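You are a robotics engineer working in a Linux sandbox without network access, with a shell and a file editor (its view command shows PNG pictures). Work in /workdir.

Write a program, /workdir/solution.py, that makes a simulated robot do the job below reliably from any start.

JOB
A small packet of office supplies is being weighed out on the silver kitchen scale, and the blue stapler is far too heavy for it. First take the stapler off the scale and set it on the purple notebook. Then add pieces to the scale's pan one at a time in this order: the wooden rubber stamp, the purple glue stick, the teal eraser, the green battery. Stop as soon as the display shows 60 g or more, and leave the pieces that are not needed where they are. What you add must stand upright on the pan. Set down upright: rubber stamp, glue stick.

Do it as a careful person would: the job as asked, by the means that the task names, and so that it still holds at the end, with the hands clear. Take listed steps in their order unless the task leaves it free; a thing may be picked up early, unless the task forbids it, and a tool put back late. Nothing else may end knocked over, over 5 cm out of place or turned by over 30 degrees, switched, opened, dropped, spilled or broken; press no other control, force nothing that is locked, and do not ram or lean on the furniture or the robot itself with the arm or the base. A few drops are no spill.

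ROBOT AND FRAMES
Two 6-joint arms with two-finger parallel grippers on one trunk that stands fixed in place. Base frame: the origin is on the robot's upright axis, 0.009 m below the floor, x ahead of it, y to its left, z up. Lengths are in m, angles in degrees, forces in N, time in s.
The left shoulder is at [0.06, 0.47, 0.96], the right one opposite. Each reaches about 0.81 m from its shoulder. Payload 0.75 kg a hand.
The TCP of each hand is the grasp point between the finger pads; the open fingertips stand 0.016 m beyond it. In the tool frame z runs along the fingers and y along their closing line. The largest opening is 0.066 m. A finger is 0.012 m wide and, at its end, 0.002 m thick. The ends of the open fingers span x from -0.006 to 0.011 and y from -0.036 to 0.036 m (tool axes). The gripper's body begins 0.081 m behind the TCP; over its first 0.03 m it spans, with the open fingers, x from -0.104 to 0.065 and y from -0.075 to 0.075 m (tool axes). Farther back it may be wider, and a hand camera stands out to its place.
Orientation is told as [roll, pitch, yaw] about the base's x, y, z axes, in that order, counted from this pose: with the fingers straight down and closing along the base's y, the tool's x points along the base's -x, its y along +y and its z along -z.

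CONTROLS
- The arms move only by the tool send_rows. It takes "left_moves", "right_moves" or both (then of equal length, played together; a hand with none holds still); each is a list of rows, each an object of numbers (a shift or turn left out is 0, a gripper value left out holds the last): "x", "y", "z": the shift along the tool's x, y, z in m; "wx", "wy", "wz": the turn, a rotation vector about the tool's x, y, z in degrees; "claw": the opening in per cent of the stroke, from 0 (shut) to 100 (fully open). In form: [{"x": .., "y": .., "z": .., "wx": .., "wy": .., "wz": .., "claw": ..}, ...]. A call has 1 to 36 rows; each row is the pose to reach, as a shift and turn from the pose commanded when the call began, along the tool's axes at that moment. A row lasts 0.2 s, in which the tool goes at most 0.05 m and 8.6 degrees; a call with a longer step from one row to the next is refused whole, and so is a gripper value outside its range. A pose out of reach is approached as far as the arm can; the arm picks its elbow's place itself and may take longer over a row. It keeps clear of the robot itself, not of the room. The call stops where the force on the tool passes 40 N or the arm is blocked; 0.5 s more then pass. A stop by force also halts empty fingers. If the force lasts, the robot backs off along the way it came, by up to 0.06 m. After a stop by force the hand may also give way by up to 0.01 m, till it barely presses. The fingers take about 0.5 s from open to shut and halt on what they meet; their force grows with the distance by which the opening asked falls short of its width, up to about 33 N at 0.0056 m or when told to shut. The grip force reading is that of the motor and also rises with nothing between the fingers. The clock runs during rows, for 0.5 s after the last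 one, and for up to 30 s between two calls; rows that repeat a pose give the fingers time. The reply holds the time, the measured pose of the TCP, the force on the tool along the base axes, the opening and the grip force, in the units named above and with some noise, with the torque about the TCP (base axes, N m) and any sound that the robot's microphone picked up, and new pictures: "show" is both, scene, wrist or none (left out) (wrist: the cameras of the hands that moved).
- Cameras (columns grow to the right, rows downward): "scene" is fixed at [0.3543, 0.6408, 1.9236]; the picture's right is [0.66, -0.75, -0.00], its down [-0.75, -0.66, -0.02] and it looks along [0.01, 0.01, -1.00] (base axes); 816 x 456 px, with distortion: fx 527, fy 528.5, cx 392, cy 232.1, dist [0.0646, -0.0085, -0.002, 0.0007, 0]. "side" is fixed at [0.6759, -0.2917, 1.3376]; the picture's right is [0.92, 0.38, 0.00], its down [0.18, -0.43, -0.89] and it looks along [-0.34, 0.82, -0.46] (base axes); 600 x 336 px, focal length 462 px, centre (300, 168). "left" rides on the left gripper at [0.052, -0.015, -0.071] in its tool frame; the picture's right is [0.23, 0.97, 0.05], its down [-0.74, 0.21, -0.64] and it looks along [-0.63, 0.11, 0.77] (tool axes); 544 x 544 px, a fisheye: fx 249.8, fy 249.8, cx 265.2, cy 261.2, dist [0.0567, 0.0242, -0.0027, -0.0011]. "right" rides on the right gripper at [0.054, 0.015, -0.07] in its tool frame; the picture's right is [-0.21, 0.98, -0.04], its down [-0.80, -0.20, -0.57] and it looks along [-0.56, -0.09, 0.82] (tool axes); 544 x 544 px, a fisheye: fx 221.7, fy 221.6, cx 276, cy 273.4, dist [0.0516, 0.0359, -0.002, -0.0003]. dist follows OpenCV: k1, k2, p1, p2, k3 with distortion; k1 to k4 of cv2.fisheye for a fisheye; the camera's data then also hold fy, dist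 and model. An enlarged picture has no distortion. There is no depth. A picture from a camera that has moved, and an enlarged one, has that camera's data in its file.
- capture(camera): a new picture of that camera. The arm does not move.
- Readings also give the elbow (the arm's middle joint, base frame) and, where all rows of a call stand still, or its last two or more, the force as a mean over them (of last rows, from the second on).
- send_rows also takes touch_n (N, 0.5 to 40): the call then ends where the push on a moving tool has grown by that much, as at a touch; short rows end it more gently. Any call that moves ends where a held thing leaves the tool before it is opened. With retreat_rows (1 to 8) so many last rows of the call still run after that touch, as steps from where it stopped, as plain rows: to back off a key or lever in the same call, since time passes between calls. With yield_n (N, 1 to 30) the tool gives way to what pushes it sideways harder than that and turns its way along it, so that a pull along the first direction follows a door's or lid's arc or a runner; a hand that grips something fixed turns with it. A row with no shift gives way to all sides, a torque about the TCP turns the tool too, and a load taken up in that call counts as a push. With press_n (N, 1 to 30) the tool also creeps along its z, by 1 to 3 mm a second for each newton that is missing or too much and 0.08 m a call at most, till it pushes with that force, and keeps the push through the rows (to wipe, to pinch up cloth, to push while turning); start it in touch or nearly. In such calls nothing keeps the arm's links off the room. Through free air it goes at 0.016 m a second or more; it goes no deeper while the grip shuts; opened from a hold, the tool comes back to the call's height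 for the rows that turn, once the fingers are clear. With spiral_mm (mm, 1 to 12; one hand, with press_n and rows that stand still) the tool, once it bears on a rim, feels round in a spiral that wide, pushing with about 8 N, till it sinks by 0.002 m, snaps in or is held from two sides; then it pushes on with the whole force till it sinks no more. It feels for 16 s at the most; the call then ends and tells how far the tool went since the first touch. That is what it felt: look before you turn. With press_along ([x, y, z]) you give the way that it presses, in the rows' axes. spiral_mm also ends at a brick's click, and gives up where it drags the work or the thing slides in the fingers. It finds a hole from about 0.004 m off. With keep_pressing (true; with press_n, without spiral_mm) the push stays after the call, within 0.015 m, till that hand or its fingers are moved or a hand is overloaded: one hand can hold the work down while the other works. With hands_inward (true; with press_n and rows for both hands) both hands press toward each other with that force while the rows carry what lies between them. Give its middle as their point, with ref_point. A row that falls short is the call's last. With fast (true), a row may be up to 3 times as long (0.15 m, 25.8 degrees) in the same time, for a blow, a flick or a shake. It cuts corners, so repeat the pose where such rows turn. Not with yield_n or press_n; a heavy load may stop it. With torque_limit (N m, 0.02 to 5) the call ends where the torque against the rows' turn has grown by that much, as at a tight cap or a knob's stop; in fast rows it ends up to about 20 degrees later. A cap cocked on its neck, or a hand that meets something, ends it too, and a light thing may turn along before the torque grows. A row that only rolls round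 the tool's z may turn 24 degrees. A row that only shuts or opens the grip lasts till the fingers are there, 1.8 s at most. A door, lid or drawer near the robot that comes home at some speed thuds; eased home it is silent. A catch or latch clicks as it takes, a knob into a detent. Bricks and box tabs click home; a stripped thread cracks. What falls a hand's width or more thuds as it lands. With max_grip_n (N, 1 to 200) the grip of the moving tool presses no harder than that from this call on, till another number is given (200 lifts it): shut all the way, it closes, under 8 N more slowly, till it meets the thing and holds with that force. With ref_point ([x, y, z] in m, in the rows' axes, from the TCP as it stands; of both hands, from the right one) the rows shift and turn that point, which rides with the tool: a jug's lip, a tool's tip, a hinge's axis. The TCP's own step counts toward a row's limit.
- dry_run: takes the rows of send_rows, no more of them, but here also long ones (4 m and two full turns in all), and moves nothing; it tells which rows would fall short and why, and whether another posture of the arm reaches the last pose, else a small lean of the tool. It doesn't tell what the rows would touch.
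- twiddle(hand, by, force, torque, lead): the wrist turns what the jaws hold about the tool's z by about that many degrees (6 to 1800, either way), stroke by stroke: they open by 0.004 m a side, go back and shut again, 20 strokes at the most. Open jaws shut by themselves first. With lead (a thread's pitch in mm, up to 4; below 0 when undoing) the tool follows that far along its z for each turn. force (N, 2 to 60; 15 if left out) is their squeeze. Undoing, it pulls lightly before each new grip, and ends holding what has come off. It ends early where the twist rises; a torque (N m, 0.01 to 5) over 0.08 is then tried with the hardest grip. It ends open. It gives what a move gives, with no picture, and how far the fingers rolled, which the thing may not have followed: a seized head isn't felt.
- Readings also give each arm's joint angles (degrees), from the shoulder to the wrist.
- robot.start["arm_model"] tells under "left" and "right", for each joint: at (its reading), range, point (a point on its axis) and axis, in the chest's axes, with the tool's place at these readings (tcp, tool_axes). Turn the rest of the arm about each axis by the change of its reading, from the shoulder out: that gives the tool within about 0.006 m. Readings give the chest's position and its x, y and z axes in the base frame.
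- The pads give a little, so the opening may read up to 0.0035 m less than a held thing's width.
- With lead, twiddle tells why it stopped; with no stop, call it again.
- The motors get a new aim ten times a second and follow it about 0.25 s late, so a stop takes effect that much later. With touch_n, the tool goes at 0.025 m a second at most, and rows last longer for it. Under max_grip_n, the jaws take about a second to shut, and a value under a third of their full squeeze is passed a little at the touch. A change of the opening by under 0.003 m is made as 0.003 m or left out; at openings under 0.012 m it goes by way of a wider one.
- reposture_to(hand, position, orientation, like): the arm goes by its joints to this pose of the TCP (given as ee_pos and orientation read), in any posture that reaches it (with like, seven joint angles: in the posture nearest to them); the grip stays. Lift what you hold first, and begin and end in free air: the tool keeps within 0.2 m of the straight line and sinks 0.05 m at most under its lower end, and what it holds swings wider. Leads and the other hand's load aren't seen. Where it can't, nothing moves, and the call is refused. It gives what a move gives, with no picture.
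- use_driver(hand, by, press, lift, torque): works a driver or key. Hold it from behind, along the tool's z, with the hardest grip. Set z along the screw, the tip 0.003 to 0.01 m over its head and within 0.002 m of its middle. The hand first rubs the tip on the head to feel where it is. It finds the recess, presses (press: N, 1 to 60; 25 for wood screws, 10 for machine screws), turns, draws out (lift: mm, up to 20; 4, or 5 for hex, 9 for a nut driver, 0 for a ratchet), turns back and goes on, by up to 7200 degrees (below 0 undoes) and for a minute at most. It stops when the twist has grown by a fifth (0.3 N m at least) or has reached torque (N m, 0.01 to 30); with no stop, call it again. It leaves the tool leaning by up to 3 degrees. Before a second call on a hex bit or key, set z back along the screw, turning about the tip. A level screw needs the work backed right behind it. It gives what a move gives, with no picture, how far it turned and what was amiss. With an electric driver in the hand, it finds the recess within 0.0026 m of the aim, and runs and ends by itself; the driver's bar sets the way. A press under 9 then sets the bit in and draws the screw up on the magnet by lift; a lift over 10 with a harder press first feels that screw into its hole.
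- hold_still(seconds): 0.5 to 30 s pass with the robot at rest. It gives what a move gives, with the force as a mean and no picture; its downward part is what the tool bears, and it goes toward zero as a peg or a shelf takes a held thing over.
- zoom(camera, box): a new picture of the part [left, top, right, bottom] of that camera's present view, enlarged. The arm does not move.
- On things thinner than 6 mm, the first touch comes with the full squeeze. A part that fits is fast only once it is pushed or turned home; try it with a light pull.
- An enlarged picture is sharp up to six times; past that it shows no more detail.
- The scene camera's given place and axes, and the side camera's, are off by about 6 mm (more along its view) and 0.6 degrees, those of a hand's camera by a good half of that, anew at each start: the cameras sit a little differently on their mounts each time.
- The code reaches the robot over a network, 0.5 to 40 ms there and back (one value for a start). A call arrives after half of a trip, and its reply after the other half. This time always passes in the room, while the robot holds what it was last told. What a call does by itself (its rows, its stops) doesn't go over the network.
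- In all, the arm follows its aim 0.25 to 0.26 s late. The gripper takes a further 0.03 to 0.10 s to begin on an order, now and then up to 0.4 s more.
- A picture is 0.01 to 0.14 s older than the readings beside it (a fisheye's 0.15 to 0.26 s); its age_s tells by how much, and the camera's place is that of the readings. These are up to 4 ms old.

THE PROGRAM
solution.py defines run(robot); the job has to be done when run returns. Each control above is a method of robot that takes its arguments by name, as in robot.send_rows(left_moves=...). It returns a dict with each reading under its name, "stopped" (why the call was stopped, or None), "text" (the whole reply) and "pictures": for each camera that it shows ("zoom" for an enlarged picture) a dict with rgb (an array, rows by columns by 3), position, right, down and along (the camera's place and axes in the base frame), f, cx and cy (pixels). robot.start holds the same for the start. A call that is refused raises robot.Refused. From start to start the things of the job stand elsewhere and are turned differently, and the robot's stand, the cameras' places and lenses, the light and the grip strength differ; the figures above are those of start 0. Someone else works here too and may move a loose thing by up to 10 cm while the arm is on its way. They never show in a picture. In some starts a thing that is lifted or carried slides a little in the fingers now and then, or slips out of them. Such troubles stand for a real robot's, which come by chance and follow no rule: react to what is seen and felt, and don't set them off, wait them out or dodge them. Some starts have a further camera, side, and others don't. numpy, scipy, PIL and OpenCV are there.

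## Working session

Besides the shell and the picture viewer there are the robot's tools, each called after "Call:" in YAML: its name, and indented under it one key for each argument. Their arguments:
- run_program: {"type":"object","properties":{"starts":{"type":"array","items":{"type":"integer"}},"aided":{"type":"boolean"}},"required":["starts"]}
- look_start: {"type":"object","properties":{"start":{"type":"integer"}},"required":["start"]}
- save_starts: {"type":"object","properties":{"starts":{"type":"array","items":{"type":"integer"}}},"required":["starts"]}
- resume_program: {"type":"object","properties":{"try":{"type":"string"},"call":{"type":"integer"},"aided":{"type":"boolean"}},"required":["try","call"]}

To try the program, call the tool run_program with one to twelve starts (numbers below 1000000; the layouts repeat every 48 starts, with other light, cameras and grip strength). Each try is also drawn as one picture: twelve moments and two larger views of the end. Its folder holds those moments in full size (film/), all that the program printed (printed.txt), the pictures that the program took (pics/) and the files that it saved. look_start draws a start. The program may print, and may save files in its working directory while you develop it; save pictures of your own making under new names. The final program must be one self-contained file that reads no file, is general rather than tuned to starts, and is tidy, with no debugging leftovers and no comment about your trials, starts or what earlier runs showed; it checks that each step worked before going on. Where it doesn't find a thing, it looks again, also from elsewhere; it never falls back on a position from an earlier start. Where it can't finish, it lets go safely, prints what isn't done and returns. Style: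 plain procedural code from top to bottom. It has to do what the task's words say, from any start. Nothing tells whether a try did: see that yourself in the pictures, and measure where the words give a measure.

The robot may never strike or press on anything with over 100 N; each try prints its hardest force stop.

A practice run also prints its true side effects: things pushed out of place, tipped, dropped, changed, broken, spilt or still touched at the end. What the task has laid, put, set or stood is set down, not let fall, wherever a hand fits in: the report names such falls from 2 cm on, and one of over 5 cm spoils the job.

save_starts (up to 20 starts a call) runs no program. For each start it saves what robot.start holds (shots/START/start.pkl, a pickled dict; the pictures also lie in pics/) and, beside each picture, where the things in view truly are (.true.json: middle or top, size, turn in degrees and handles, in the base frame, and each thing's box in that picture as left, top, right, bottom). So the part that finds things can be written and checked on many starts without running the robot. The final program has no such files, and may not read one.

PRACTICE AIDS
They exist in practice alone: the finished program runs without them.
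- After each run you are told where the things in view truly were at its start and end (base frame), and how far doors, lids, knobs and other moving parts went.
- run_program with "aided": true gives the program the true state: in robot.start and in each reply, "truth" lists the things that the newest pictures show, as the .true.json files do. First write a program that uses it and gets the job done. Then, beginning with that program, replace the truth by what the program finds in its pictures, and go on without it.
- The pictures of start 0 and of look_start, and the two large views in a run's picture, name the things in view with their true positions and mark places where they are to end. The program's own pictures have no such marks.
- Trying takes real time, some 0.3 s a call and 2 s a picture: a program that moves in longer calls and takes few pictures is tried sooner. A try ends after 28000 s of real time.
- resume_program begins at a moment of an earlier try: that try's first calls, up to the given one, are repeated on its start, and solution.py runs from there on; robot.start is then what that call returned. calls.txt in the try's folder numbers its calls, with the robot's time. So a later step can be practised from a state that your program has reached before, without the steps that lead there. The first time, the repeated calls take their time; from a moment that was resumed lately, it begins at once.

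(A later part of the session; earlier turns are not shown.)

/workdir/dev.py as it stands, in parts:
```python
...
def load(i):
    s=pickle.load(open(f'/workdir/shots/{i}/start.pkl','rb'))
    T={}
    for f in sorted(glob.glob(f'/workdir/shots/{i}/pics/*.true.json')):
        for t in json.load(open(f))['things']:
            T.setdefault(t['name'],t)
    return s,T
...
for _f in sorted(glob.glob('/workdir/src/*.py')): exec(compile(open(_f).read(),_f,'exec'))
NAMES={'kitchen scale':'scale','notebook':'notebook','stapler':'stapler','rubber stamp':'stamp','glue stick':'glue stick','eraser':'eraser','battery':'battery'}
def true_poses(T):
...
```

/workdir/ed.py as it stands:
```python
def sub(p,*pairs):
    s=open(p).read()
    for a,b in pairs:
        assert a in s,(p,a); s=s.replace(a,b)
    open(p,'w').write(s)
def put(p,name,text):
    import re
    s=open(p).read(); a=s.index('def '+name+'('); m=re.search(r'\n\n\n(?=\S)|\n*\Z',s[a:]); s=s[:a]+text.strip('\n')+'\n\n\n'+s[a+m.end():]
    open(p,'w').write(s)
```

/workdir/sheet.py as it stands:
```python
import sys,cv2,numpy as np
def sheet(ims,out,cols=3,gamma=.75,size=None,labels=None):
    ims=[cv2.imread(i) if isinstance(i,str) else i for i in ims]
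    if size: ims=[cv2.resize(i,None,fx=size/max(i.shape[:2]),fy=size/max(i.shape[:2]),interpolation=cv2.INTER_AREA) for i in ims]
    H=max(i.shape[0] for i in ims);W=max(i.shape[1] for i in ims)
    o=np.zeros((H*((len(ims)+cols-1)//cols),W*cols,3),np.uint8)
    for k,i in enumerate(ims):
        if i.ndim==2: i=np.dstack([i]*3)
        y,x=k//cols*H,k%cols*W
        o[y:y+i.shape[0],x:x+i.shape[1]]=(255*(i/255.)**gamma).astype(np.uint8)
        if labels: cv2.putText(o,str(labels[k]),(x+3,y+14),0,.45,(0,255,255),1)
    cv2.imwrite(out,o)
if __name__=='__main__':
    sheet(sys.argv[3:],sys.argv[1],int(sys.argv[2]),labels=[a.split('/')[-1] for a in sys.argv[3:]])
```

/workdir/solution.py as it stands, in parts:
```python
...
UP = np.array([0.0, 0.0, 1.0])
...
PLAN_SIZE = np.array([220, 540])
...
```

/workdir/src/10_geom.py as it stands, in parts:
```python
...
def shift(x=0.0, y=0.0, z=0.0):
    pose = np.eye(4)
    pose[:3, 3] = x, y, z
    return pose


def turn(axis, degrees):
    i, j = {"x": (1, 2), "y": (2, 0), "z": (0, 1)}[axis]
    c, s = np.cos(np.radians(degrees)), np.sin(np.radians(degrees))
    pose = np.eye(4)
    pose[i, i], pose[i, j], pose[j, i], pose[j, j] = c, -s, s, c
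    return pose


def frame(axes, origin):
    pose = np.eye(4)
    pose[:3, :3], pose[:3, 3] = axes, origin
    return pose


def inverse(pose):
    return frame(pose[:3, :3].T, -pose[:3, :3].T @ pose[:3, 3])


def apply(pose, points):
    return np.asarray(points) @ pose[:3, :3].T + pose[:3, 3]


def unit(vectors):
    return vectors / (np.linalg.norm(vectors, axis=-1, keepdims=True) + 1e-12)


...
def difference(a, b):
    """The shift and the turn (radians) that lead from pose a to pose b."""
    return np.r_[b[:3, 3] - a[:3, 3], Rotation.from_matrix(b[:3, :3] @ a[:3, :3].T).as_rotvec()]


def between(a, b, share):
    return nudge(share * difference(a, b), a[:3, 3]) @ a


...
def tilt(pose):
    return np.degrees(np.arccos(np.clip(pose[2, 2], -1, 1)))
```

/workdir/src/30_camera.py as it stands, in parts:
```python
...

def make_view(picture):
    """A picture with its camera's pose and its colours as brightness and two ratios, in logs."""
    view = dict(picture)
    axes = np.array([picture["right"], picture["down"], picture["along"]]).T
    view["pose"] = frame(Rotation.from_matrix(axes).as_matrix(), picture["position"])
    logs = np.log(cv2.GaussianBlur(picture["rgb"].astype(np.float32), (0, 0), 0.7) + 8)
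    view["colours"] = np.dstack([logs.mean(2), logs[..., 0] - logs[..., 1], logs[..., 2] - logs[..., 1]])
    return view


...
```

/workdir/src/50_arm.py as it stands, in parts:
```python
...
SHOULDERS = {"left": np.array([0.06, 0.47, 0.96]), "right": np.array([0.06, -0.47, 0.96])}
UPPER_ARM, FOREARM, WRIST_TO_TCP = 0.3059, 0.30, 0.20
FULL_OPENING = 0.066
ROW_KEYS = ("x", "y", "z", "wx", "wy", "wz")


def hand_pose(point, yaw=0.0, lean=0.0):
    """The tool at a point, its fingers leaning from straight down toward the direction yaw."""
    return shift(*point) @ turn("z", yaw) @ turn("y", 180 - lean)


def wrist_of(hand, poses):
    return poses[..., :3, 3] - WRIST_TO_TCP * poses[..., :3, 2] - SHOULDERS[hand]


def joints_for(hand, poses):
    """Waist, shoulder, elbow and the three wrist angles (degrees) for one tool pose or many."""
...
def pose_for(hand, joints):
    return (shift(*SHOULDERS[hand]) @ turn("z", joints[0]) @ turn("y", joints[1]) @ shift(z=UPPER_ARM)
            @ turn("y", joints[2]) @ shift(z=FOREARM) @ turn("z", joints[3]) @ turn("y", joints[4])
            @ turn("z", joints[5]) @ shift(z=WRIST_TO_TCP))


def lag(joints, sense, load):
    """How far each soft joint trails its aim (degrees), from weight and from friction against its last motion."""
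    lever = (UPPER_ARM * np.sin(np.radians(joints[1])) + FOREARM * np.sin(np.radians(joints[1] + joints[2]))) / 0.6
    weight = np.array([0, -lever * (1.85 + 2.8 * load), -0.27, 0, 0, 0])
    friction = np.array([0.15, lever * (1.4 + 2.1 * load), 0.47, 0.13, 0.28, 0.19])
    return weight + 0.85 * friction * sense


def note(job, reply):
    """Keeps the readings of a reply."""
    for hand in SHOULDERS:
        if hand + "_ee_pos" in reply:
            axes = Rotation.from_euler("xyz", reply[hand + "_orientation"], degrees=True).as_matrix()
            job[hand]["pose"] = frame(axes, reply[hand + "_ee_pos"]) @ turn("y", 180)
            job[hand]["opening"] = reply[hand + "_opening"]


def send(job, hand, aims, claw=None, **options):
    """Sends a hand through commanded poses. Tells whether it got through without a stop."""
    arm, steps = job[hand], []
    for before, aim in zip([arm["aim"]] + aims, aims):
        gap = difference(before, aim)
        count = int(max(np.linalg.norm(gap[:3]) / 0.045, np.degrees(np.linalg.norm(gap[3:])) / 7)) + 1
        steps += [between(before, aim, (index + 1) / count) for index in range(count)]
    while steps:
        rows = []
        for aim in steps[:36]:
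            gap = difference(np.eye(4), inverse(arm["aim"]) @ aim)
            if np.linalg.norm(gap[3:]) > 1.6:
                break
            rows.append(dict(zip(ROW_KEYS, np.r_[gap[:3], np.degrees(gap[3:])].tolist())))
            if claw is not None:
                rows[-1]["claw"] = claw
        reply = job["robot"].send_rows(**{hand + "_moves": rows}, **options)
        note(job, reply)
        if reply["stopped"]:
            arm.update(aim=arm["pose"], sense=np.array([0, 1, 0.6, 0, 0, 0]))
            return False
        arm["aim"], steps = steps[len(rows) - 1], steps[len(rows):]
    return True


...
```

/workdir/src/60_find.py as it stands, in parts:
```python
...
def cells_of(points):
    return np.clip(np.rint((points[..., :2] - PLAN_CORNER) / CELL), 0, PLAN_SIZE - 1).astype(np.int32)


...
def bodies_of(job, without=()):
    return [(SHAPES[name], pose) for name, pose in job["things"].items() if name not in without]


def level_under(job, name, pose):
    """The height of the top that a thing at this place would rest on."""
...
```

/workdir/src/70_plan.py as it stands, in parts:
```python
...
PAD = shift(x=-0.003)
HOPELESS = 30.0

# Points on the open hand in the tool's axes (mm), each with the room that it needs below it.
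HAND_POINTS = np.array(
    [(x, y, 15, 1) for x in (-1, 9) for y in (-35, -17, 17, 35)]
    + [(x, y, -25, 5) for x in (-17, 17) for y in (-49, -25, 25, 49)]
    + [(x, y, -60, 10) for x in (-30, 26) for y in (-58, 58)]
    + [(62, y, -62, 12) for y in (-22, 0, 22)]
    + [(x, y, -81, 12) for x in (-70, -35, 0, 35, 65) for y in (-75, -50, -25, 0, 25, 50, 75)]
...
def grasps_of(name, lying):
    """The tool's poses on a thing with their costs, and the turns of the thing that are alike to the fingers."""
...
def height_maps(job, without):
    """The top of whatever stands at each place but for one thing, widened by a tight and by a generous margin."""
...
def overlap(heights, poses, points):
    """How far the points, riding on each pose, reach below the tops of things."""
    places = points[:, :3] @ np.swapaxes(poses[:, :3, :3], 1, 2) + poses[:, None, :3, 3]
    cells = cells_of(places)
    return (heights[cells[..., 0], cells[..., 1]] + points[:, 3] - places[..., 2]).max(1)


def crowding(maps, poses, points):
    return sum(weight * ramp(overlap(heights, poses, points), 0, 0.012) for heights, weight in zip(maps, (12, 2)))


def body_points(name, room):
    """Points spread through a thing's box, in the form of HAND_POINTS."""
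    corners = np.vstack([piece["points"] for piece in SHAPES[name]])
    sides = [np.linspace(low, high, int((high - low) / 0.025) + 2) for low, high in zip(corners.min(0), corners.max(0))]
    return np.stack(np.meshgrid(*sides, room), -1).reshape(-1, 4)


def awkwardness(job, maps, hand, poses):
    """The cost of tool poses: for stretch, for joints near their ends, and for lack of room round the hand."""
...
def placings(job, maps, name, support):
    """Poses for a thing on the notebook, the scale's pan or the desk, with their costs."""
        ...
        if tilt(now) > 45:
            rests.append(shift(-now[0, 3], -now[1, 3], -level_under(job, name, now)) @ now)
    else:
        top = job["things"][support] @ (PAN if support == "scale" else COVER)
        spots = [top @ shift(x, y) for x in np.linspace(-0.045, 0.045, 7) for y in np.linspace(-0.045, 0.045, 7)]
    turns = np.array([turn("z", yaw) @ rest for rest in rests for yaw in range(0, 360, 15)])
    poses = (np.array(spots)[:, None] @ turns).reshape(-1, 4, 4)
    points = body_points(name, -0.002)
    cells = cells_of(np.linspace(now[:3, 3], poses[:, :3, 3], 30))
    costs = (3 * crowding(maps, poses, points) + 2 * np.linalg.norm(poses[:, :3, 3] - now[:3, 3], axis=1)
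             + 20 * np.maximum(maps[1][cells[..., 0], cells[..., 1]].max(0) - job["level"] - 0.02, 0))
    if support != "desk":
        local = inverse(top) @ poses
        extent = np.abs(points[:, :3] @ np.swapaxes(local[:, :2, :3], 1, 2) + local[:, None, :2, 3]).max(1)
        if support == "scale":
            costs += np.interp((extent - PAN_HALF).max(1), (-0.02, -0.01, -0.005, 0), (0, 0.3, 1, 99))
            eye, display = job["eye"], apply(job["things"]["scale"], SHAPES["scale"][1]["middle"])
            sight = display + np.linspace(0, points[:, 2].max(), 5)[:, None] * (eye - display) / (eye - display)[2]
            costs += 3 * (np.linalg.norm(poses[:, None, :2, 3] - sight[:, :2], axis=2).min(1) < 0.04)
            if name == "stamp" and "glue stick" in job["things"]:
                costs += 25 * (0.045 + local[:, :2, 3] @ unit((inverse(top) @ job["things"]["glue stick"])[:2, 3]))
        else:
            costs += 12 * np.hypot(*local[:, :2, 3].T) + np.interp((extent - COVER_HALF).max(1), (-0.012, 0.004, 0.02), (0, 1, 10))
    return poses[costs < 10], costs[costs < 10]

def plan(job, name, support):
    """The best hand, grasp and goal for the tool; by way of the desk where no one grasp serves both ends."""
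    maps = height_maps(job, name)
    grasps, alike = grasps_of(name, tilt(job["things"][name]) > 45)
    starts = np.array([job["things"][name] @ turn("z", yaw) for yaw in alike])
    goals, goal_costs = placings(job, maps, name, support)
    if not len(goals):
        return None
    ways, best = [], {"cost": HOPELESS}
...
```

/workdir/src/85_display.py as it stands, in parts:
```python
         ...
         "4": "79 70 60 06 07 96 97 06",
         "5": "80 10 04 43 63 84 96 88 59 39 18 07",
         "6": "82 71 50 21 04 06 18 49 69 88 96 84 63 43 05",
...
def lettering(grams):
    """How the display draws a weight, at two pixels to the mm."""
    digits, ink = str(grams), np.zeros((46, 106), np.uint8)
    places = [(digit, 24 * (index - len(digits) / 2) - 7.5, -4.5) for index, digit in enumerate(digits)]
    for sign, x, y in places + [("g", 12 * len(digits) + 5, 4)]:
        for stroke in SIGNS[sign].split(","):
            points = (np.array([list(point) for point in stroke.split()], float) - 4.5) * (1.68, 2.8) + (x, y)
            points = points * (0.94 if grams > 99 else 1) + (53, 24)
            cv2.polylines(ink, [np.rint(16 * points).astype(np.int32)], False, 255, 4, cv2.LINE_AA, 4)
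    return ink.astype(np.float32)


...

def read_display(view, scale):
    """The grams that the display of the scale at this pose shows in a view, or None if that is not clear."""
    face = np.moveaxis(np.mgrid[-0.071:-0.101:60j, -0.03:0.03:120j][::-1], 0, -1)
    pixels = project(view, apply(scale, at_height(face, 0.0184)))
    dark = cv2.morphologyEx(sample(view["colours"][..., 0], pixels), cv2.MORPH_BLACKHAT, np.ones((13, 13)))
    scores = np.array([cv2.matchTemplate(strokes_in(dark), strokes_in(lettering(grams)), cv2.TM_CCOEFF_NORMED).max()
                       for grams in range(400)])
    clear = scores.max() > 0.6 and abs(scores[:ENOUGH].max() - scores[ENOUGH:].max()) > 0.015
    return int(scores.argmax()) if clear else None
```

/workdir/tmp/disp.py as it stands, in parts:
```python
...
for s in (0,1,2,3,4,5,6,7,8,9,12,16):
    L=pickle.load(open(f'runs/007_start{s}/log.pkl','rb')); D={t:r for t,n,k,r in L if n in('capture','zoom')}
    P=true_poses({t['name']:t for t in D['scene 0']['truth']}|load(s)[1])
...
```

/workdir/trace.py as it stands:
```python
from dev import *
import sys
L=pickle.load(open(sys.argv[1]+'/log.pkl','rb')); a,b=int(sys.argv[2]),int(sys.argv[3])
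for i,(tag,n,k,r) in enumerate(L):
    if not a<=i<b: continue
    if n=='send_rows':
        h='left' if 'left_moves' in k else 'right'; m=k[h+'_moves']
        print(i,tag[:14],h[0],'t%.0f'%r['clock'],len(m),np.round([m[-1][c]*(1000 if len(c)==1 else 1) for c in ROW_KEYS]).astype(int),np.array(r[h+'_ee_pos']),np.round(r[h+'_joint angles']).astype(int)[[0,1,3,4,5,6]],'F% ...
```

View /workdir/tmp/a.png

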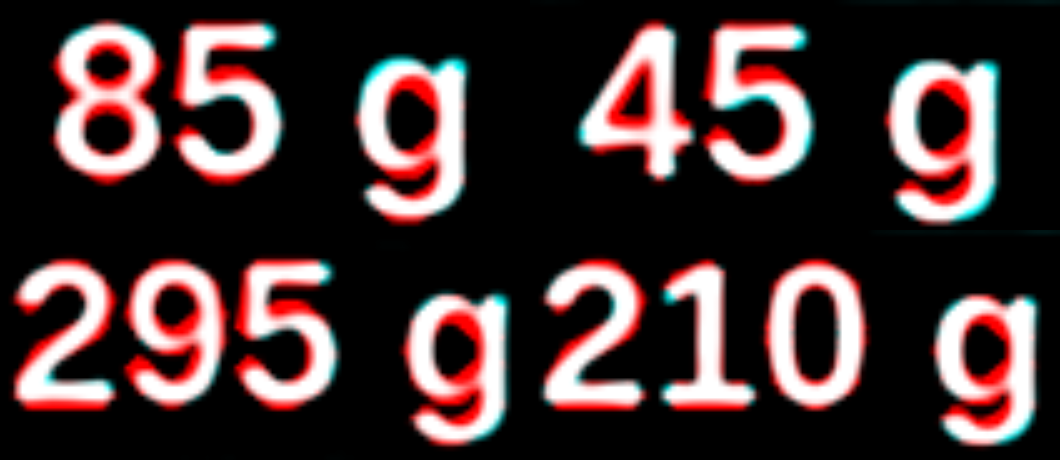

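```bash
cd /workdir && python - <<'E'
from ed import *
sub('src/85_display.py',('- 7.5, -4.5)','- 8, -4)'),('+ 5, 4)','+ 4.5, 4)'),('(1.68, 2.8)','(1.76, 2.95)'),('0.94 if','0.92 if'),('"80 10 04 43 63 84 96','"80 10 04 24 43 63 84 96'),
('def read_display(view, scale):','def read_display(view, scale, least):'),
('''shows in a view, or None if that is not clear."""''','''shows (least or more), or None if that is not clear."""'''),
('''.max()
                       for grams in range(400)])''','''.max()
                       * (grams >= least) for grams in range(400)])'''))
from dev import *
for s in (6,12,1,9):
    L=pickle.load(open(f'runs/007_start{s}/log.pkl','rb')); last={}
    P=true_poses(load(s)[1])
    for i,(t,n,k,r) in enumerate(L):
        if 'stamp' in t and n!='zoom' and s!=9: break
        for x in r.get('truth',[]):
            if x['name'] in ('stapler','notebook','kitchen scale'):
                c=np.array(x['centre'])
                if x['name'] not in last or np.linalg.norm(c-last[x['name']])>.004:
                    if x['name'] in last or x['name']=='stapler': print(s,i,t,'t%.0f'%r.get('clock',0),x['name'],(apply(inverse(P['scale']),c)*1000).round(),x['yaw'],x['tilt'])
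                    last[x['name']]=c
E
python trace.py runs/007_start6 0 18; python - <<'E'
import pickle
L=pickle.load(open('/workdir/runs/007_start1/log.pkl','rb'))
print([r['text'] for t,n,k,r in L if r.get('stopped')][0][:700])
L=pickle.load(open('/workdir/runs/007_start9/log.pkl','rb'))
print([r['text'] for t,n,k,r in L if 'out of reach' in r['text']][0][:400])
print([(k,r['text'],list(r)) for t,n,k,r in L if n=='zoom'][0])
E
```

```text
6 0 start t0 stapler [ 1. 17. 34.] -101.0 0
6 18 at stapler t28 stapler [ 6. 16. 39.] -101.0 18
6 20 gripped stapler t29 stapler [-1. 14. 34.] -101.0 0
6 25 lifted stapler t37 stapler [-47.  15.  37.] 78.0 94
12 0 start t0 stapler [ 0. 18. 34.] -80.0 0
12 12 over stapler t22 stapler [-29. -25.  34.] -78.0 0
1 0 start t0 stapler [-1. 18. 34.] -86.0 0
1 17 at stapler t26 stapler [10. 16. 34.] -100.0 0
1 19 gripped stapler t27 stapler [10. 11. 58.] -100.0 1
1 20 gripped stapler t28 stapler [14. 17. 69.] -101.0 1
1 21 gripped stapler t29 stapler [11. 14. 62.] -101.0 1
1 23 lifted stapler t31 stapler [-36.  -8.  34.] -92.0 0
9 0 start t0 stapler [ 0. 18. 34.] -92.0 0
9 16 at stapler t25 stapler [ 6. 19. 34.] -90.0 0
9 18 gripped stapler t26 stapler [10. 16. 59.] -91.0 1
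9 19 gripped stapler t27 stapler [ 7. 19. 66.] -90.0 0
9 21 lifted stapler t30 stapler [-26. -76.  57.] -48.0 0
9 22 lifted stapler t31 stapler [-42. -87.  64.] -41.0 2
9 23 lifted stapler t34 stapler [ -63. -192.   82.] 5.0 2
9 24 lifted stapler t35 stapler [ -73. -186.   70.] 5.0 3
9 25 lifted stapler t36 stapler [ -77. -186.   72.] 4.0 2
9 27 carried stapler t39 stapler [ -84. -197.   19.] 5.0 3
9 28 carried stapler t40 stapler [ -72. -197.   23.] 6.0 2
9 29 carried stapler t41 stapler [ -78. -192.   30.] 5.0 2
9 30 carried stapler t42 stapler [ -77. -196.   31.] 5.0 3
9 32 low stapler t44 stapler [ -72. -196.   25.] 5.0 3
9 33 low stapler t45 stapler [ -73. -191.   19.] 5.0 2
9 34 low stapler t46 stapler [ -76. -191.   16.] 5.0 1
9 59 at stapler t83 stapler [ -79. -187.   16.] 6.0 0
9 61 gripped stapler t85 stapler [ -79. -187.   57.] 5.0 0
9 63 lifted stapler t88 stapler [-218.  -81.   59.] 33.0 0
9 65 carried stapler t90 stapler [-218.  -81.   34.] 35.0 3
9 68 low stapler t92 stapler [-218.  -80.   30.] 35.0 1
1 park l t5 22 [111 401 -23   0  -1 -35] [0.256 0.608 1.062] [-35 -23 112   0  90  -1] F12 0.0659 
2 park r t10 24 [  70 -464  -32    0   -1   35] [ 0.256 -0.607  1.061] [-35 -23 113   0  90   0] F13 0.0659 
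9 swing stapler l t19 36 [ 120 -688  158   27  -51   48] [ 0.554 -0.023  0.906] [ 53  50  57 -55  35  71] F7 0.0659 
11 over stapler l t21 6 [43  6 32  0  0  0] [ 0.556 -0.021  0.852] [ 52  55  59 -62  32  79] F6 0.0659 
13 hover stapler l t23 7 [31 -5 23  0 -1  0] [ 0.56  -0.025  0.824] [ 52  59  57 -70  30  86] F20 0.0659 
14 hover stapler l t24 4 [24  5  5 -1  3 -1] [ 0.56  -0.023  0.822] [ 52  59  57 -70  30  87] F15 0.0659 
15 hover stapler l t25 3 [15  1  5  0  2 -1] [ 0.559 -0.024  0.821] [ 52  59  58 -70  30  87] F26 0.0659 
16 hover stapler l t26 3 [13  2  5  0  1  0] [ 0.558 -0.025  0.821] [ 52  59  58 -70  30  87] F23 0.0659 
clock: 31.4
left_ee_pos: [0.4875, 0.0712, 0.8387]
left_orientation: [-0.2, -50.3, 14.3]
left_contact_force: [-3.8, 7.7, 0.3]
left_torque: [-0.33, 0.09, -0.25]
left_opening: 0.0
left_grip_force: 25.7
left_joint angles: [57.5, 47.1, 0.0, 73.8, -59.8, 57.5, 105.3]
left_elbow: [0.2001, 0.2511, 1.1211]
right_ee_pos: [0.2556, -0.6068, 1.0618]
right_orientation: [0.6, 0.1, -34.8]
right_contact_force: [-3.7, 1.7, -2.4]
right_torque: [-0.1, -0.16, 0.01]
right_opening: 0.0659
right_grip_force: 0.0
right_joint angles: [-35.5, -22.7, 0.0, 112.4, 0.6, 90.5, -0.7]
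right_elbow: [0.0101, -0.4349, 1.2601]
left joints allow a turn about the tool's z of: [280.0, -70.0]
chest position: [-0.0001, -0.0, 0.96]
che
clock: 30.1
left_ee_pos: [0.2567, 0.6088, 1.0609]
left_orientation: [-0.2, -0.2, 35.1]
left_contact_force: [8.6, 5.3, 7.9]
left_torque: [-0.17, 0.43, 0.06]
left_opening: 0.0659
left_grip_force: 0.1
left_joint angles: [-35.3, -22.5, 0.0, 112.4, 0.2, 90.0, -0.3]
left_elbow: [0.011, 0.435, 1.26]
right_ee_pos: [0.5048, -0.0186, 0.8312]
right_orientation: [-1.4, -50.2, 46.5]
right_contact_force: [9.6, 
({'camera': 'scene', 'box': [345, 267, 384, 305]}, '11.94 times; it has an f, cx and cy of its own', ['stopped', 'text', '11.94 times; it has an f, cx and cy of its own', 'truth', 'pictures'])
```

```bash
cd /workdir && python - <<'E'
from dev import *
img=np.full((520,1100,3),255,np.uint8)
px=lambda p:(int(650-p[1]*500),int(480-p[0]*500))
col={'scale':(0,0,0),'notebook':(200,0,150),'stamp':(0,120,220),'glue stick':(255,0,0)}
o=[]
for i in range(48):
    s,T=load(i); P=true_poses(T); e=s['pictures']['scene']['position']
    for n,c in col.items():
        if n in P: cv2.putText(img,str(i),px(P[n][:3,3]),0,.35,c,1)
    cv2.circle(img,px(e),2,(0,180,0),-1)
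    for h in SHOULDERS: cv2.circle(img,px(s[h+'_ee_pos']),2,(0,0,255),-1)
    o.append((round(e[1],2),round(e[0],2),i))
for h,w in (('left',35),('left',-80),('right',-35)):
    g=shift(*SHOULDERS[h])@turn('z',w)@hand_pose((.24,0,.1)); cv2.line(img,px(SHOULDERS[h]),px(g[:3,3]),(100,100,100),3)
cv2.imwrite('tmp/a.png',img); print([(float(a),float(b),c) for a,b,c in sorted(o)])
E
```

```text
[(-0.26, 0.21, 43), (-0.23, 0.33, 15), (-0.21, 0.2, 34), (-0.2, 0.31, 33), (-0.19, 0.55, 6), (-0.16, 0.1, 1), (-0.13, 0.65, 8), (-0.11, 0.13, 32), (-0.11, 0.41, 37), (-0.1, 0.52, 29), (-0.09, -0.04, 35), (-0.08, 0.04, 23), (-0.06, 0.21, 41), (-0.03, 0.57, 45), (0.02, 0.05, 42), (0.02, 0.48, 31), (0.03, 0.63, 30), (0.04, 0.54, 14), (0.05, 0.44, 9), (0.07, 0.21, 44), (0.08, -0.04, 20), (0.08, 0.08, 21), (0.09, -0.03, 3), (0.09, 0.04, 19), (0.1, 0.51, 12), (0.11, 0.12, 5), (0.11, 0.5, 11), (0.13, 0.67, 27), (0.14, 0.32, 26), (0.14, 0.38, 39), (0.14, 0.42, 38), (0.15, 0.61, 22), (0.17, 0.41, 28), (0.18, 0.07, 18), (0.18, 0.23, 17), (0.2, 0.01, 47), (0.2, 0.51, 2), (0.23, 0.07, 25), (0.24, 0.11, 46), (0.25, 0.65, 40), (0.25, 0.77, 13), (0.27, 0.5, 16), (0.3, 0.37, 10), (0.33, 0.71, 24), (0.34, 0.69, 7), (0.35, 0.51, 36), (0.56, 0.58, 4), (0.64, 0.35, 0)]
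```

View /workdir/tmp/a.png

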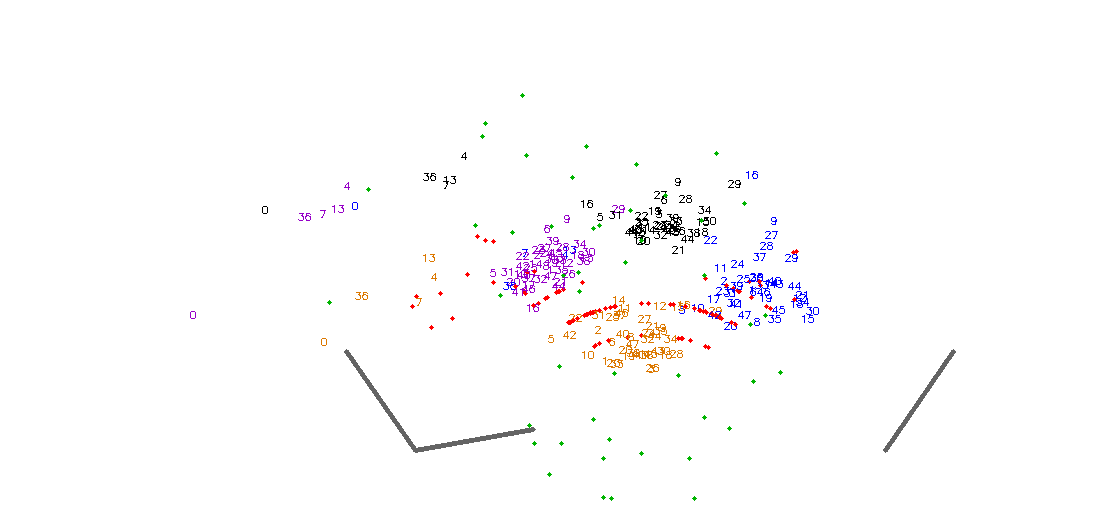

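```bash
cd /workdir && python - <<'E'
from ed import *
sub('src/30_camera.py',('''def make_view(picture):''','''def make_view(picture, camera=None):'''),('view = dict(picture)','view = dict(picture, camera=camera)'),
 ('view["pose"] = frame(Rot','view["pose"] = view["given"] = frame(Rot'))
sub('src/50_arm.py',('''        if reply["stopped"]:
            arm.update(aim=arm["pose"], sense=np.array([0, 1, 0.6, 0, 0, 0]))
''','''        miss = difference(arm["pose"], steps[len(rows) - 1])
        if reply["stopped"] or "out of reach" in reply["text"] or np.linalg.norm(miss[3:]) > 0.2:
            arm.update(aim=aim_for(hand, arm, joints_for(hand, arm["pose"]), (np.zeros(6), np.eye(4))))
'''),('''def note(''','''def aim_for(hand, arm, joints, bias):
    """The command under which the arm comes to rest at these joint angles."""
    return pose_for(hand, joints + lag(joints, arm["sense"], arm["load"]) + bias[0]) @ bias[1]


def bias_of(hand, arm):
    """What the lag leaves unexplained of the present command: in the arm's joints, and at the tool."""
    joints = joints_for(hand, arm["pose"])
    lead = (joints_for(hand, arm["aim"]) - joints - lag(joints, arm["sense"], arm["load"])) * [1, 1, 1, 0, 0, 0]
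    return lead, inverse(aim_for(hand, arm, joints, (lead, np.eye(4)))) @ arm["aim"]


def note('''))
put('src/50_arm.py','glide','''
def glide(job, hand, goals, step):
    """Moves the tool, as its motors read it, in straight lines through the goals, leading each joint by its lag."""
    arm, aims = job[hand], []
    joints, bias = joints_for(hand, arm["pose"]), bias_of(hand, arm)
    arm["load"] = LOADS.get(arm["holds"], 0.0)
    for before, goal in zip([arm["pose"]] + goals, goals):
        gap = difference(before, goal)
        count = int(max(np.linalg.norm(gap[:3]), 0.2 * np.linalg.norm(gap[3:])) / step) + 1
        for index in range(count):
            wanted = joints_for(hand, between(before, goal, (index + 1) / count))
            arm["sense"] = np.clip(arm["sense"] + (wanted - joints) / 0.06, -1, 1)
            aims.append(aim_for(hand, arm, wanted, bias))
            joints = wanted
    return send(job, hand, aims + aims[-1:])
''')
put('src/50_arm.py','move','''
def move(job, hand, goals, step, tolerance):
    """Glides through the goals and corrects what is left at the last one. Tells whether it got there."""
    left = np.inf
    for _ in range(4):
        if not glide(job, hand, goals, step):
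            return False
        gap = difference(job[hand]["pose"], goals[-1])
        before, left, goals = left, max(np.linalg.norm(gap[:3]), np.linalg.norm(gap[3:]) / 8), goals[-1:]
        if left < tolerance or (left > 0.005 and abs(left - before) < 0.15 * before):
            break
    return left < tolerance + 0.005
''')
put('src/50_arm.py','grip','''
def grip(job, hand, opening):
    return send(job, hand, [job[hand]["aim"]] * 4, claw=100 * min(opening / FULL_OPENING, 1))
''')
sub('src/50_arm.py',('FULL_OPENING = 0.066\n','FULL_OPENING = 0.066\nLOADS = {"stapler": 0.2, "stamp": 0.04, "glue stick": 0.04}\n'),('claw=None, **options):','claw=None):'),(': rows}, **options)',': rows})'))

# planning
sub('src/70_plan.py',('''def plan(''','''def cramp(hand, poses):
    """The cost of passing through tool poses: for the wrist's spin, and for coming near the arm's limits."""
    joints, wrists = joints_for(hand, poses), wrist_of(hand, poses)
    if np.linalg.norm(wrists, axis=1).max() > 0.587 or np.hypot(*wrists[:, :2].T).min() < 0.14:
        return np.inf
    return (np.abs(np.diff(joints[:, [3, 5]], axis=0)).sum() / 250 + 99 * (np.abs(joints[:, [3, 5]]).max() > 172)
            + np.interp(joints[:, 4].min(), (6, 12, 20), (99, 1.5, 0)) + np.interp(joints[:, 4].max(), (118, 124), (0, 99)))


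def raised(heights, poses, name, held):
    """Tool poses, lifted just so far that the hand and the held thing clear what is below them."""
    needed = np.maximum(overlap(heights, poses @ held, body_points(name, CLEARANCE)), overlap(heights, poses, HAND_POINTS))
    return np.array([shift(z=rise) for rise in ndimage.maximum_filter1d(needed, 5, mode="nearest")]) @ poses


def route(job, maps, name, hand, take, put):
    """The lowest easy way for the tool from take to put, round what stands between them, and its cost."""
    gap, held = difference(take, put), inverse(take) @ job["things"][name]
    shares = np.linspace(0, 1, int(max(np.linalg.norm(gap[:3]) / 0.012, np.linalg.norm(gap[3:]) / 0.08)) + 3)
    straight, aside = np.array([between(take, put, share) for share in shares]), unit(np.cross(UP, gap[:3]))
    down = np.array([shift(z=height) for height in np.linspace(LOOK_HEIGHT, 0, 6)])
    options = []
    for bow in np.linspace(-0.15, 0.15, 11):
        poses = np.array([shift(*(aside * bow * np.sin(np.pi * share))) for share in shares]) @ straight
        lifted = raised(maps[0], poses, name, held)
        rises = (raised(maps[1], poses, name, held) + lifted - 2 * poses)[:, 2, 3] / 2 - CLEARANCE
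        options.append((cramp(hand, np.concatenate([down @ take, lifted, down[::-1] @ put]))
                        + 15 * rises.max() + 15 * rises.mean() + 3 * abs(bow), poses))
    return min(options, key=lambda option: option[0])


def plan('''),('HOPELESS = 30.0\n','CLEARANCE, LOOK_HEIGHT = 0.018, 0.11\nHOPELESS = 30.0\n'),
('''    cells = cells_of(np.linspace(now[:3, 3], poses[:, :3, 3], 30))
    costs = (3 * crowding(maps, poses, points) + 2 * np.linalg.norm(poses[:, :3, 3] - now[:3, 3], axis=1)
             + 20 * np.maximum(maps[1][cells[..., 0], cells[..., 1]].max(0) - job["level"] - 0.02, 0))
    if support != "desk":
''','''    cells = cells_of(np.linspace(now[:3, 3], poses[:, :3, 3], 30))
    costs = (3 * crowding(maps, poses, points) + 2 * np.linalg.norm(poses[:, :3, 3] - now[:3, 3], axis=1)
             + 10 * np.maximum(maps[1][cells[..., 0], cells[..., 1]].max(0) - job["level"] - 0.02, 0))
    if support == "desk":
        among = ConvexHull(np.vstack([apply(pose, shape[-1]["points"])[:, :2] for shape, pose in bodies_of(job)]))
        costs += 99 * ((poses[:, :2, 3] @ among.equations[:, :2].T + among.equations[:, 2]).max(1) > 0)
    else:
'''))
put('src/70_plan.py','plan','''
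def cheapest(job, maps, name, options, best):
    """The way that costs least with its route, of the best so far and options (cost, hand, take, put)."""
    for cost, hand, take, put in sorted(options, key=lambda option: option[0])[:40]:
        if cost + 0.5 < best["cost"]:
            extra, poses = route(job, maps, name, hand, take, put)
            if cost + extra < best["cost"]:
                best = {"cost": cost + extra, "hand": hand, "route": poses, "held": inverse(take) @ job["things"][name]}
    return best


def plan(job, name, support):
    """The best hand, grasp and route for a thing; only as far as the desk where no one grasp serves both ends."""
    maps = height_maps(job, name)
    grasps, alike = grasps_of(name, tilt(job["things"][name]) > 45)
    starts = np.array([job["things"][name] @ turn("z", yaw) for yaw in alike])
    goals, goal_costs = placings(job, maps, name, support)
    if not len(goals):
        return None
    holds, options = [], []
    for hand in SHOULDERS:
        for grasp, extra in grasps:
            taking = awkwardness(job, maps, hand, starts @ grasp) + extra
            setting = awkwardness(job, maps, hand, goals @ grasp) + goal_costs
            take = starts[taking.argmin()] @ grasp
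            if min(taking.min(), setting.min()) < HOPELESS:
                holds.append((hand, grasp, take, taking.min(), setting.min() + extra))
                total = taking.min() + setting + turning(take, goals @ grasp)
                options.append((total.min(), hand, take, goals[total.argmin()] @ grasp))
    best = cheapest(job, maps, name, options, {"cost": HOPELESS})
    stops, stop_costs = placings(job, maps, name, "desk") if best["cost"] > 6 else ([], [])
    if len(stops) and holds:
        halts = [awkwardness(job, maps, hand, stops @ grasp) for hand, grasp, *_ in holds]
        onward = np.min([halt + hold[4] for halt, hold in zip(halts, holds)], 0)
        options = []
        for halt, (hand, grasp, take, taking, _) in zip(halts, holds):
            total = 3.5 + taking + halt + stop_costs + onward + turning(take, stops @ grasp)
            options.append((total.min(), hand, take, stops[total.argmin()] @ grasp))
        best = cheapest(job, maps, name, options, best)
    return dict(best, maps=maps) if best["cost"] < HOPELESS else None
''')
sub('src/70_plan.py',('''def cramp(''','''def turning(take, puts):
    """A cost that grows with the turn from one tool pose to each of the others."""
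    return 0.3 * (3 - (puts[:, :3, :3] * take[:3, :3]).sum((1, 2)))


def cramp('''))
E
cat > tmp/plantest.py <<'E'
from dev import *
import time,sys
for i in eval(sys.argv[1]):
    s,T=load(i); P=true_poses(T)
    job={'things':P,'level':P['scale'][2,3],'clutter':np.zeros(PLAN_SIZE),'eye':s['pictures']['scene']['position']}
    if 'hole punch' in T:
        c=cells_of(np.array(T['hole punch']['centre'])); cv2.circle(job['clutter'],(int(c[1]),int(c[0])),14,.085,-1)
    out=[];t=time.time(); worst=0
    for n,sup in (('stapler','notebook'),('stamp','scale'),('glue stick','scale')):
        if n not in P or sup not in P: out.append('?'); continue
        for k in range(3):
            b=plan(job,n,sup)
            if b is None: out.append('NONE'); worst=99; break
            R=b['route']; rise=(raised(b['maps'][0],R,n,b['held'])@b['held'])[:,2,3].max()-job['level']
            P[n]=R[-1]@b['held']; G=inverse(b['held']); worst=max(worst,b['cost'],100*rise)
            r=[np.linalg.norm(wrist_of(b['hand'],R[k])) for k in(0,-1)]; on=level_under(job,n,P[n])>job['level']
            out.append('%s %s%s c%.1f l%.0f%s r%.0f/%.0f h%.0f'%(n[:5],b['hand'][0],'' if on else '>desk',b['cost'],180-tilt(R[0]),' a%.0f'%np.degrees(np.arcsin(G[1,1])) if n=='stapler' else '',100*r[0],100*r[1],1000*rise))
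            if on: break
    if worst>float(sys.argv[2]): print(i,' | '.join(out),'%.0fs'%(time.time()-t))
E
(python -c "exec(open('tmp/plantest.py').read())" 'range(0,24)' 5 > tmp/o1 2>&1 &  python -c "exec(open('tmp/plantest.py').read())" 'range(24,48)' 5 > tmp/o2 2>&1; wait); cat tmp/o1 tmp/o2
```

```text
1 stapl l c6.7 l50 a14 r56/47 h37 | stamp l c5.9 l40 r45/54 h38 | glue  r c2.8 l20 r35/55 h40 1s
2 stapl l c5.1 l43 a7 r56/43 h37 | stamp l c4.1 l30 r35/54 h38 | glue  r c2.3 l20 r40/54 h39 0s
3 stapl l c6.4 l50 a14 r55/45 h37 | stamp r c9.4 l30 r50/54 h111 | glue  r c5.2 l50 r48/54 h38 1s
6 stapl l c9.0 l50 a14 r56/42 h36 | stamp l c5.4 l40 r38/54 h38 | glue  r c3.1 l30 r34/53 h38 1s
9 stapl r>desk c14.3 l43 a-14 r56/52 h38 | stapl l c1.8 l25 a-0 r48/46 h38 | stamp r c5.5 l40 r47/54 h38 | glue  r c6.1 l40 r48/56 h38 1s
12 stapl r c6.7 l43 a0 r52/57 h37 | stamp r c3.2 l30 r45/54 h39 | glue  r c4.0 l30 r35/55 h37 0s
16 stapl l c4.5 l35 a-0 r56/27 h37 | stamp l c2.7 l30 r50/48 h38 | glue  r>desk c8.9 l30 r51/53 h30 | glue  l c2.1 l20 r47/54 h39 1s
18 stapl r c5.7 l43 a0 r50/55 h37 | stamp r c3.4 l20 r45/54 h38 | glue  r c1.5 l10 r32/51 h38 0s
19 stapl l c5.8 l56 a0 r56/48 h37 | stamp l c4.9 l30 r42/54 h38 | glue  r c3.3 l30 r33/54 h38 0s
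23 stapl l c5.2 l35 a0 r56/36 h36 | stamp l c5.7 l30 r44/55 h38 | glue  r c2.1 l20 r40/53 h39 1s
24 stapl l c7.2 l56 a14 r56/45 h36 | stamp r c3.6 l30 r44/54 h38 | glue  r c3.7 l30 r39/55 h38 1s
26 stapl r c5.3 l43 a0 r50/55 h37 | stamp r c7.0 l30 r55/54 h105 | glue  r c2.1 l20 r37/50 h41 1s
27 stapl l c7.0 l50 a14 r56/47 h37 | stamp l c4.4 l40 r42/54 h38 | glue  r c6.0 l30 r42/54 h38 1s
28 stapl r c10.1 l50 a0 r54/57 h36 | stamp r c5.0 l40 r43/54 h38 | glue  r c2.1 l20 r41/54 h39 1s
33 stapl l c8.1 l43 a14 r56/36 h36 | stamp l c5.7 l40 r49/54 h38 | glue  r c2.0 l20 r35/52 h38 1s
34 stapl r c6.9 l43 a0 r55/56 h37 | stamp r c3.2 l20 r43/54 h40 | glue  r c3.2 l20 r29/54 h38 1s
35 stapl l c5.6 l50 a7 r55/46 h37 | stamp r c3.8 l30 r43/53 h38 | glue  r c3.6 l30 r39/53 h38 0s
39 stapl l c7.4 l56 a14 r56/49 h36 | stamp r c4.5 l40 r46/54 h38 | glue  r c2.0 l20 r39/54 h41 1s
43 stapl l c6.4 l50 a14 r55/45 h37 | stamp r c4.0 l30 r44/54 h38 | glue  r c3.3 l10 r39/54 h40 1s
44 stapl r c5.9 l43 a0 r51/56 h37 | stamp r c2.7 l20 r46/53 h38 | glue  r c1.8 l10 r35/51 h38 1s
45 stapl l c6.5 l43 a7 r55/36 h36 | stamp l c4.0 l30 r45/54 h38 | glue  r c2.3 l20 r30/53 h38 1s
47 stapl l c7.2 l50 a14 r56/45 h37 | stamp l c4.2 l40 r42/53 h38 | glue  r c2.4 l20 r34/54 h40 1s
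```

```bash
cd /workdir && python - <<'E'
from dev import *
import dev
for i in (3,26,9):
    s,T=load(i); P=true_poses(T)
    job={'things':P,'level':P['scale'][2,3],'clutter':np.zeros(PLAN_SIZE),'eye':s['pictures']['scene']['position']}
    c=cells_of(np.array(T['hole punch']['centre'])); cv2.circle(job['clutter'],(int(c[1]),int(c[0])),14,.085,-1)
    b=plan(job,'stapler','notebook'); n='stapler'
    if i!=9: P['stapler']=b['route'][-1]@b['held']; n='stamp'; b=plan(job,n,'scale')
    R=b['route']; print(i,{k:v[:2,3].round(2).tolist() for k,v in P.items()})
    print((overlap(b['maps'][0],R@b['held'],body_points(n,CLEARANCE))*1000).round()); print((overlap(b['maps'][0],R,HAND_POINTS)*1000).round()); print(joints_for(b['hand'],R[::4]).round().T[3:]); print(R[[0,-1],:3,3],R[0,:3,2])
E
```

```text
3 {'scale': [0.52, -0.01], 'notebook': [0.44, 0.21], 'stapler': [0.44, 0.21], 'stamp': [0.22, 0.01], 'glue stick': [0.37, -0.16], 'eraser': [0.33, -0.06], 'battery': [0.58, -0.19]}
[110.  17.  17.  16.  15.  15.  14.  14.  25.  24.  24.  23.  22.  22.  21.  26.  26.  25.  25.  24.  25.  24.  24.  23.  21.  20.  19.  19.  18.]
[-44. -44. -45. -46. -46. -47. -47. -48. -49. -49. -44. -45. -39. -25. -26. -26. -27. -28. -37. -37. -38. -39. -39. -40. -41. -42. -42. -43. -44.]
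[[  33.   35.   37.   37.   34.   28.   17.    4.]
 [  66.   60.   53.   47.   41.   36.   34.   36.]
 [-113. -105.  -96.  -85.  -71.  -54.  -31.   -6.]]
[[ 0.214  0.006  0.805]
 [ 0.529 -0.04   0.823]] [-0.464  0.187 -0.866]
26 {'scale': [0.49, -0.04], 'notebook': [0.4, 0.18], 'stapler': [0.39, 0.14], 'stamp': [0.22, 0.01], 'glue stick': [0.4, -0.2], 'eraser': [0.29, -0.09], 'battery': [0.6, -0.18]}
[104.  17.  17.  16.  16.  15.  14.  14.  13.  12.  12.  11.  29.  28.  28.  27.  26.  26.  25.  25.  24.  23.  23.  22.  21.  20.  20.  19.  19.  18.]
[-44. -44. -45. -45. -46. -47. -47. -48. -49. -49. -50. -50. -33. -34. -34. -35. -36. -36. -37. -37. -38. -39. -39. -40. -41. -41. -42. -42. -43. -44.]
[[  26.   29.   32.   34.   35.   32.   26.   15.]
 [  83.   76.   69.   61.   54.   47.   41.   38.]
 [-126. -117. -108.  -98.  -86.  -71.  -52.  -28.]]
[[ 0.217  0.009  0.811]
 [ 0.507 -0.024  0.829]] [-0.5   -0.009 -0.866]
9 {'scale': [0.59, -0.05], 'notebook': [0.52, 0.17], 'stapler': [0.61, -0.05], 'stamp': [0.3, -0.02], 'glue stick': [0.51, -0.24], 'eraser': [0.44, -0.16], 'battery': [0.67, -0.27]}
[18. 19. 20. 21. 22. 22. 23. 24. 25. 26. 27. 27. 28. 29. 29. 30. 31. 27. 28. 29. 29. 30. 18.]
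[-26. -25. -24. -23. -23. -22. -21. -20. -19. -19. -18. -17. -16. -15. -14. -14. -13. -12. -11. -28. -28. -27. -26.]
[[-39. -29.   1.  37.  52.  55.]
 [ 35.  23.  17.  20.  29.  40.]
 [ 58.  39.  -1. -48. -75. -90.]]
[[ 0.596 -0.049  0.804]
 [ 0.396  0.029  0.786]] [ 0.667  0.142 -0.731]
```

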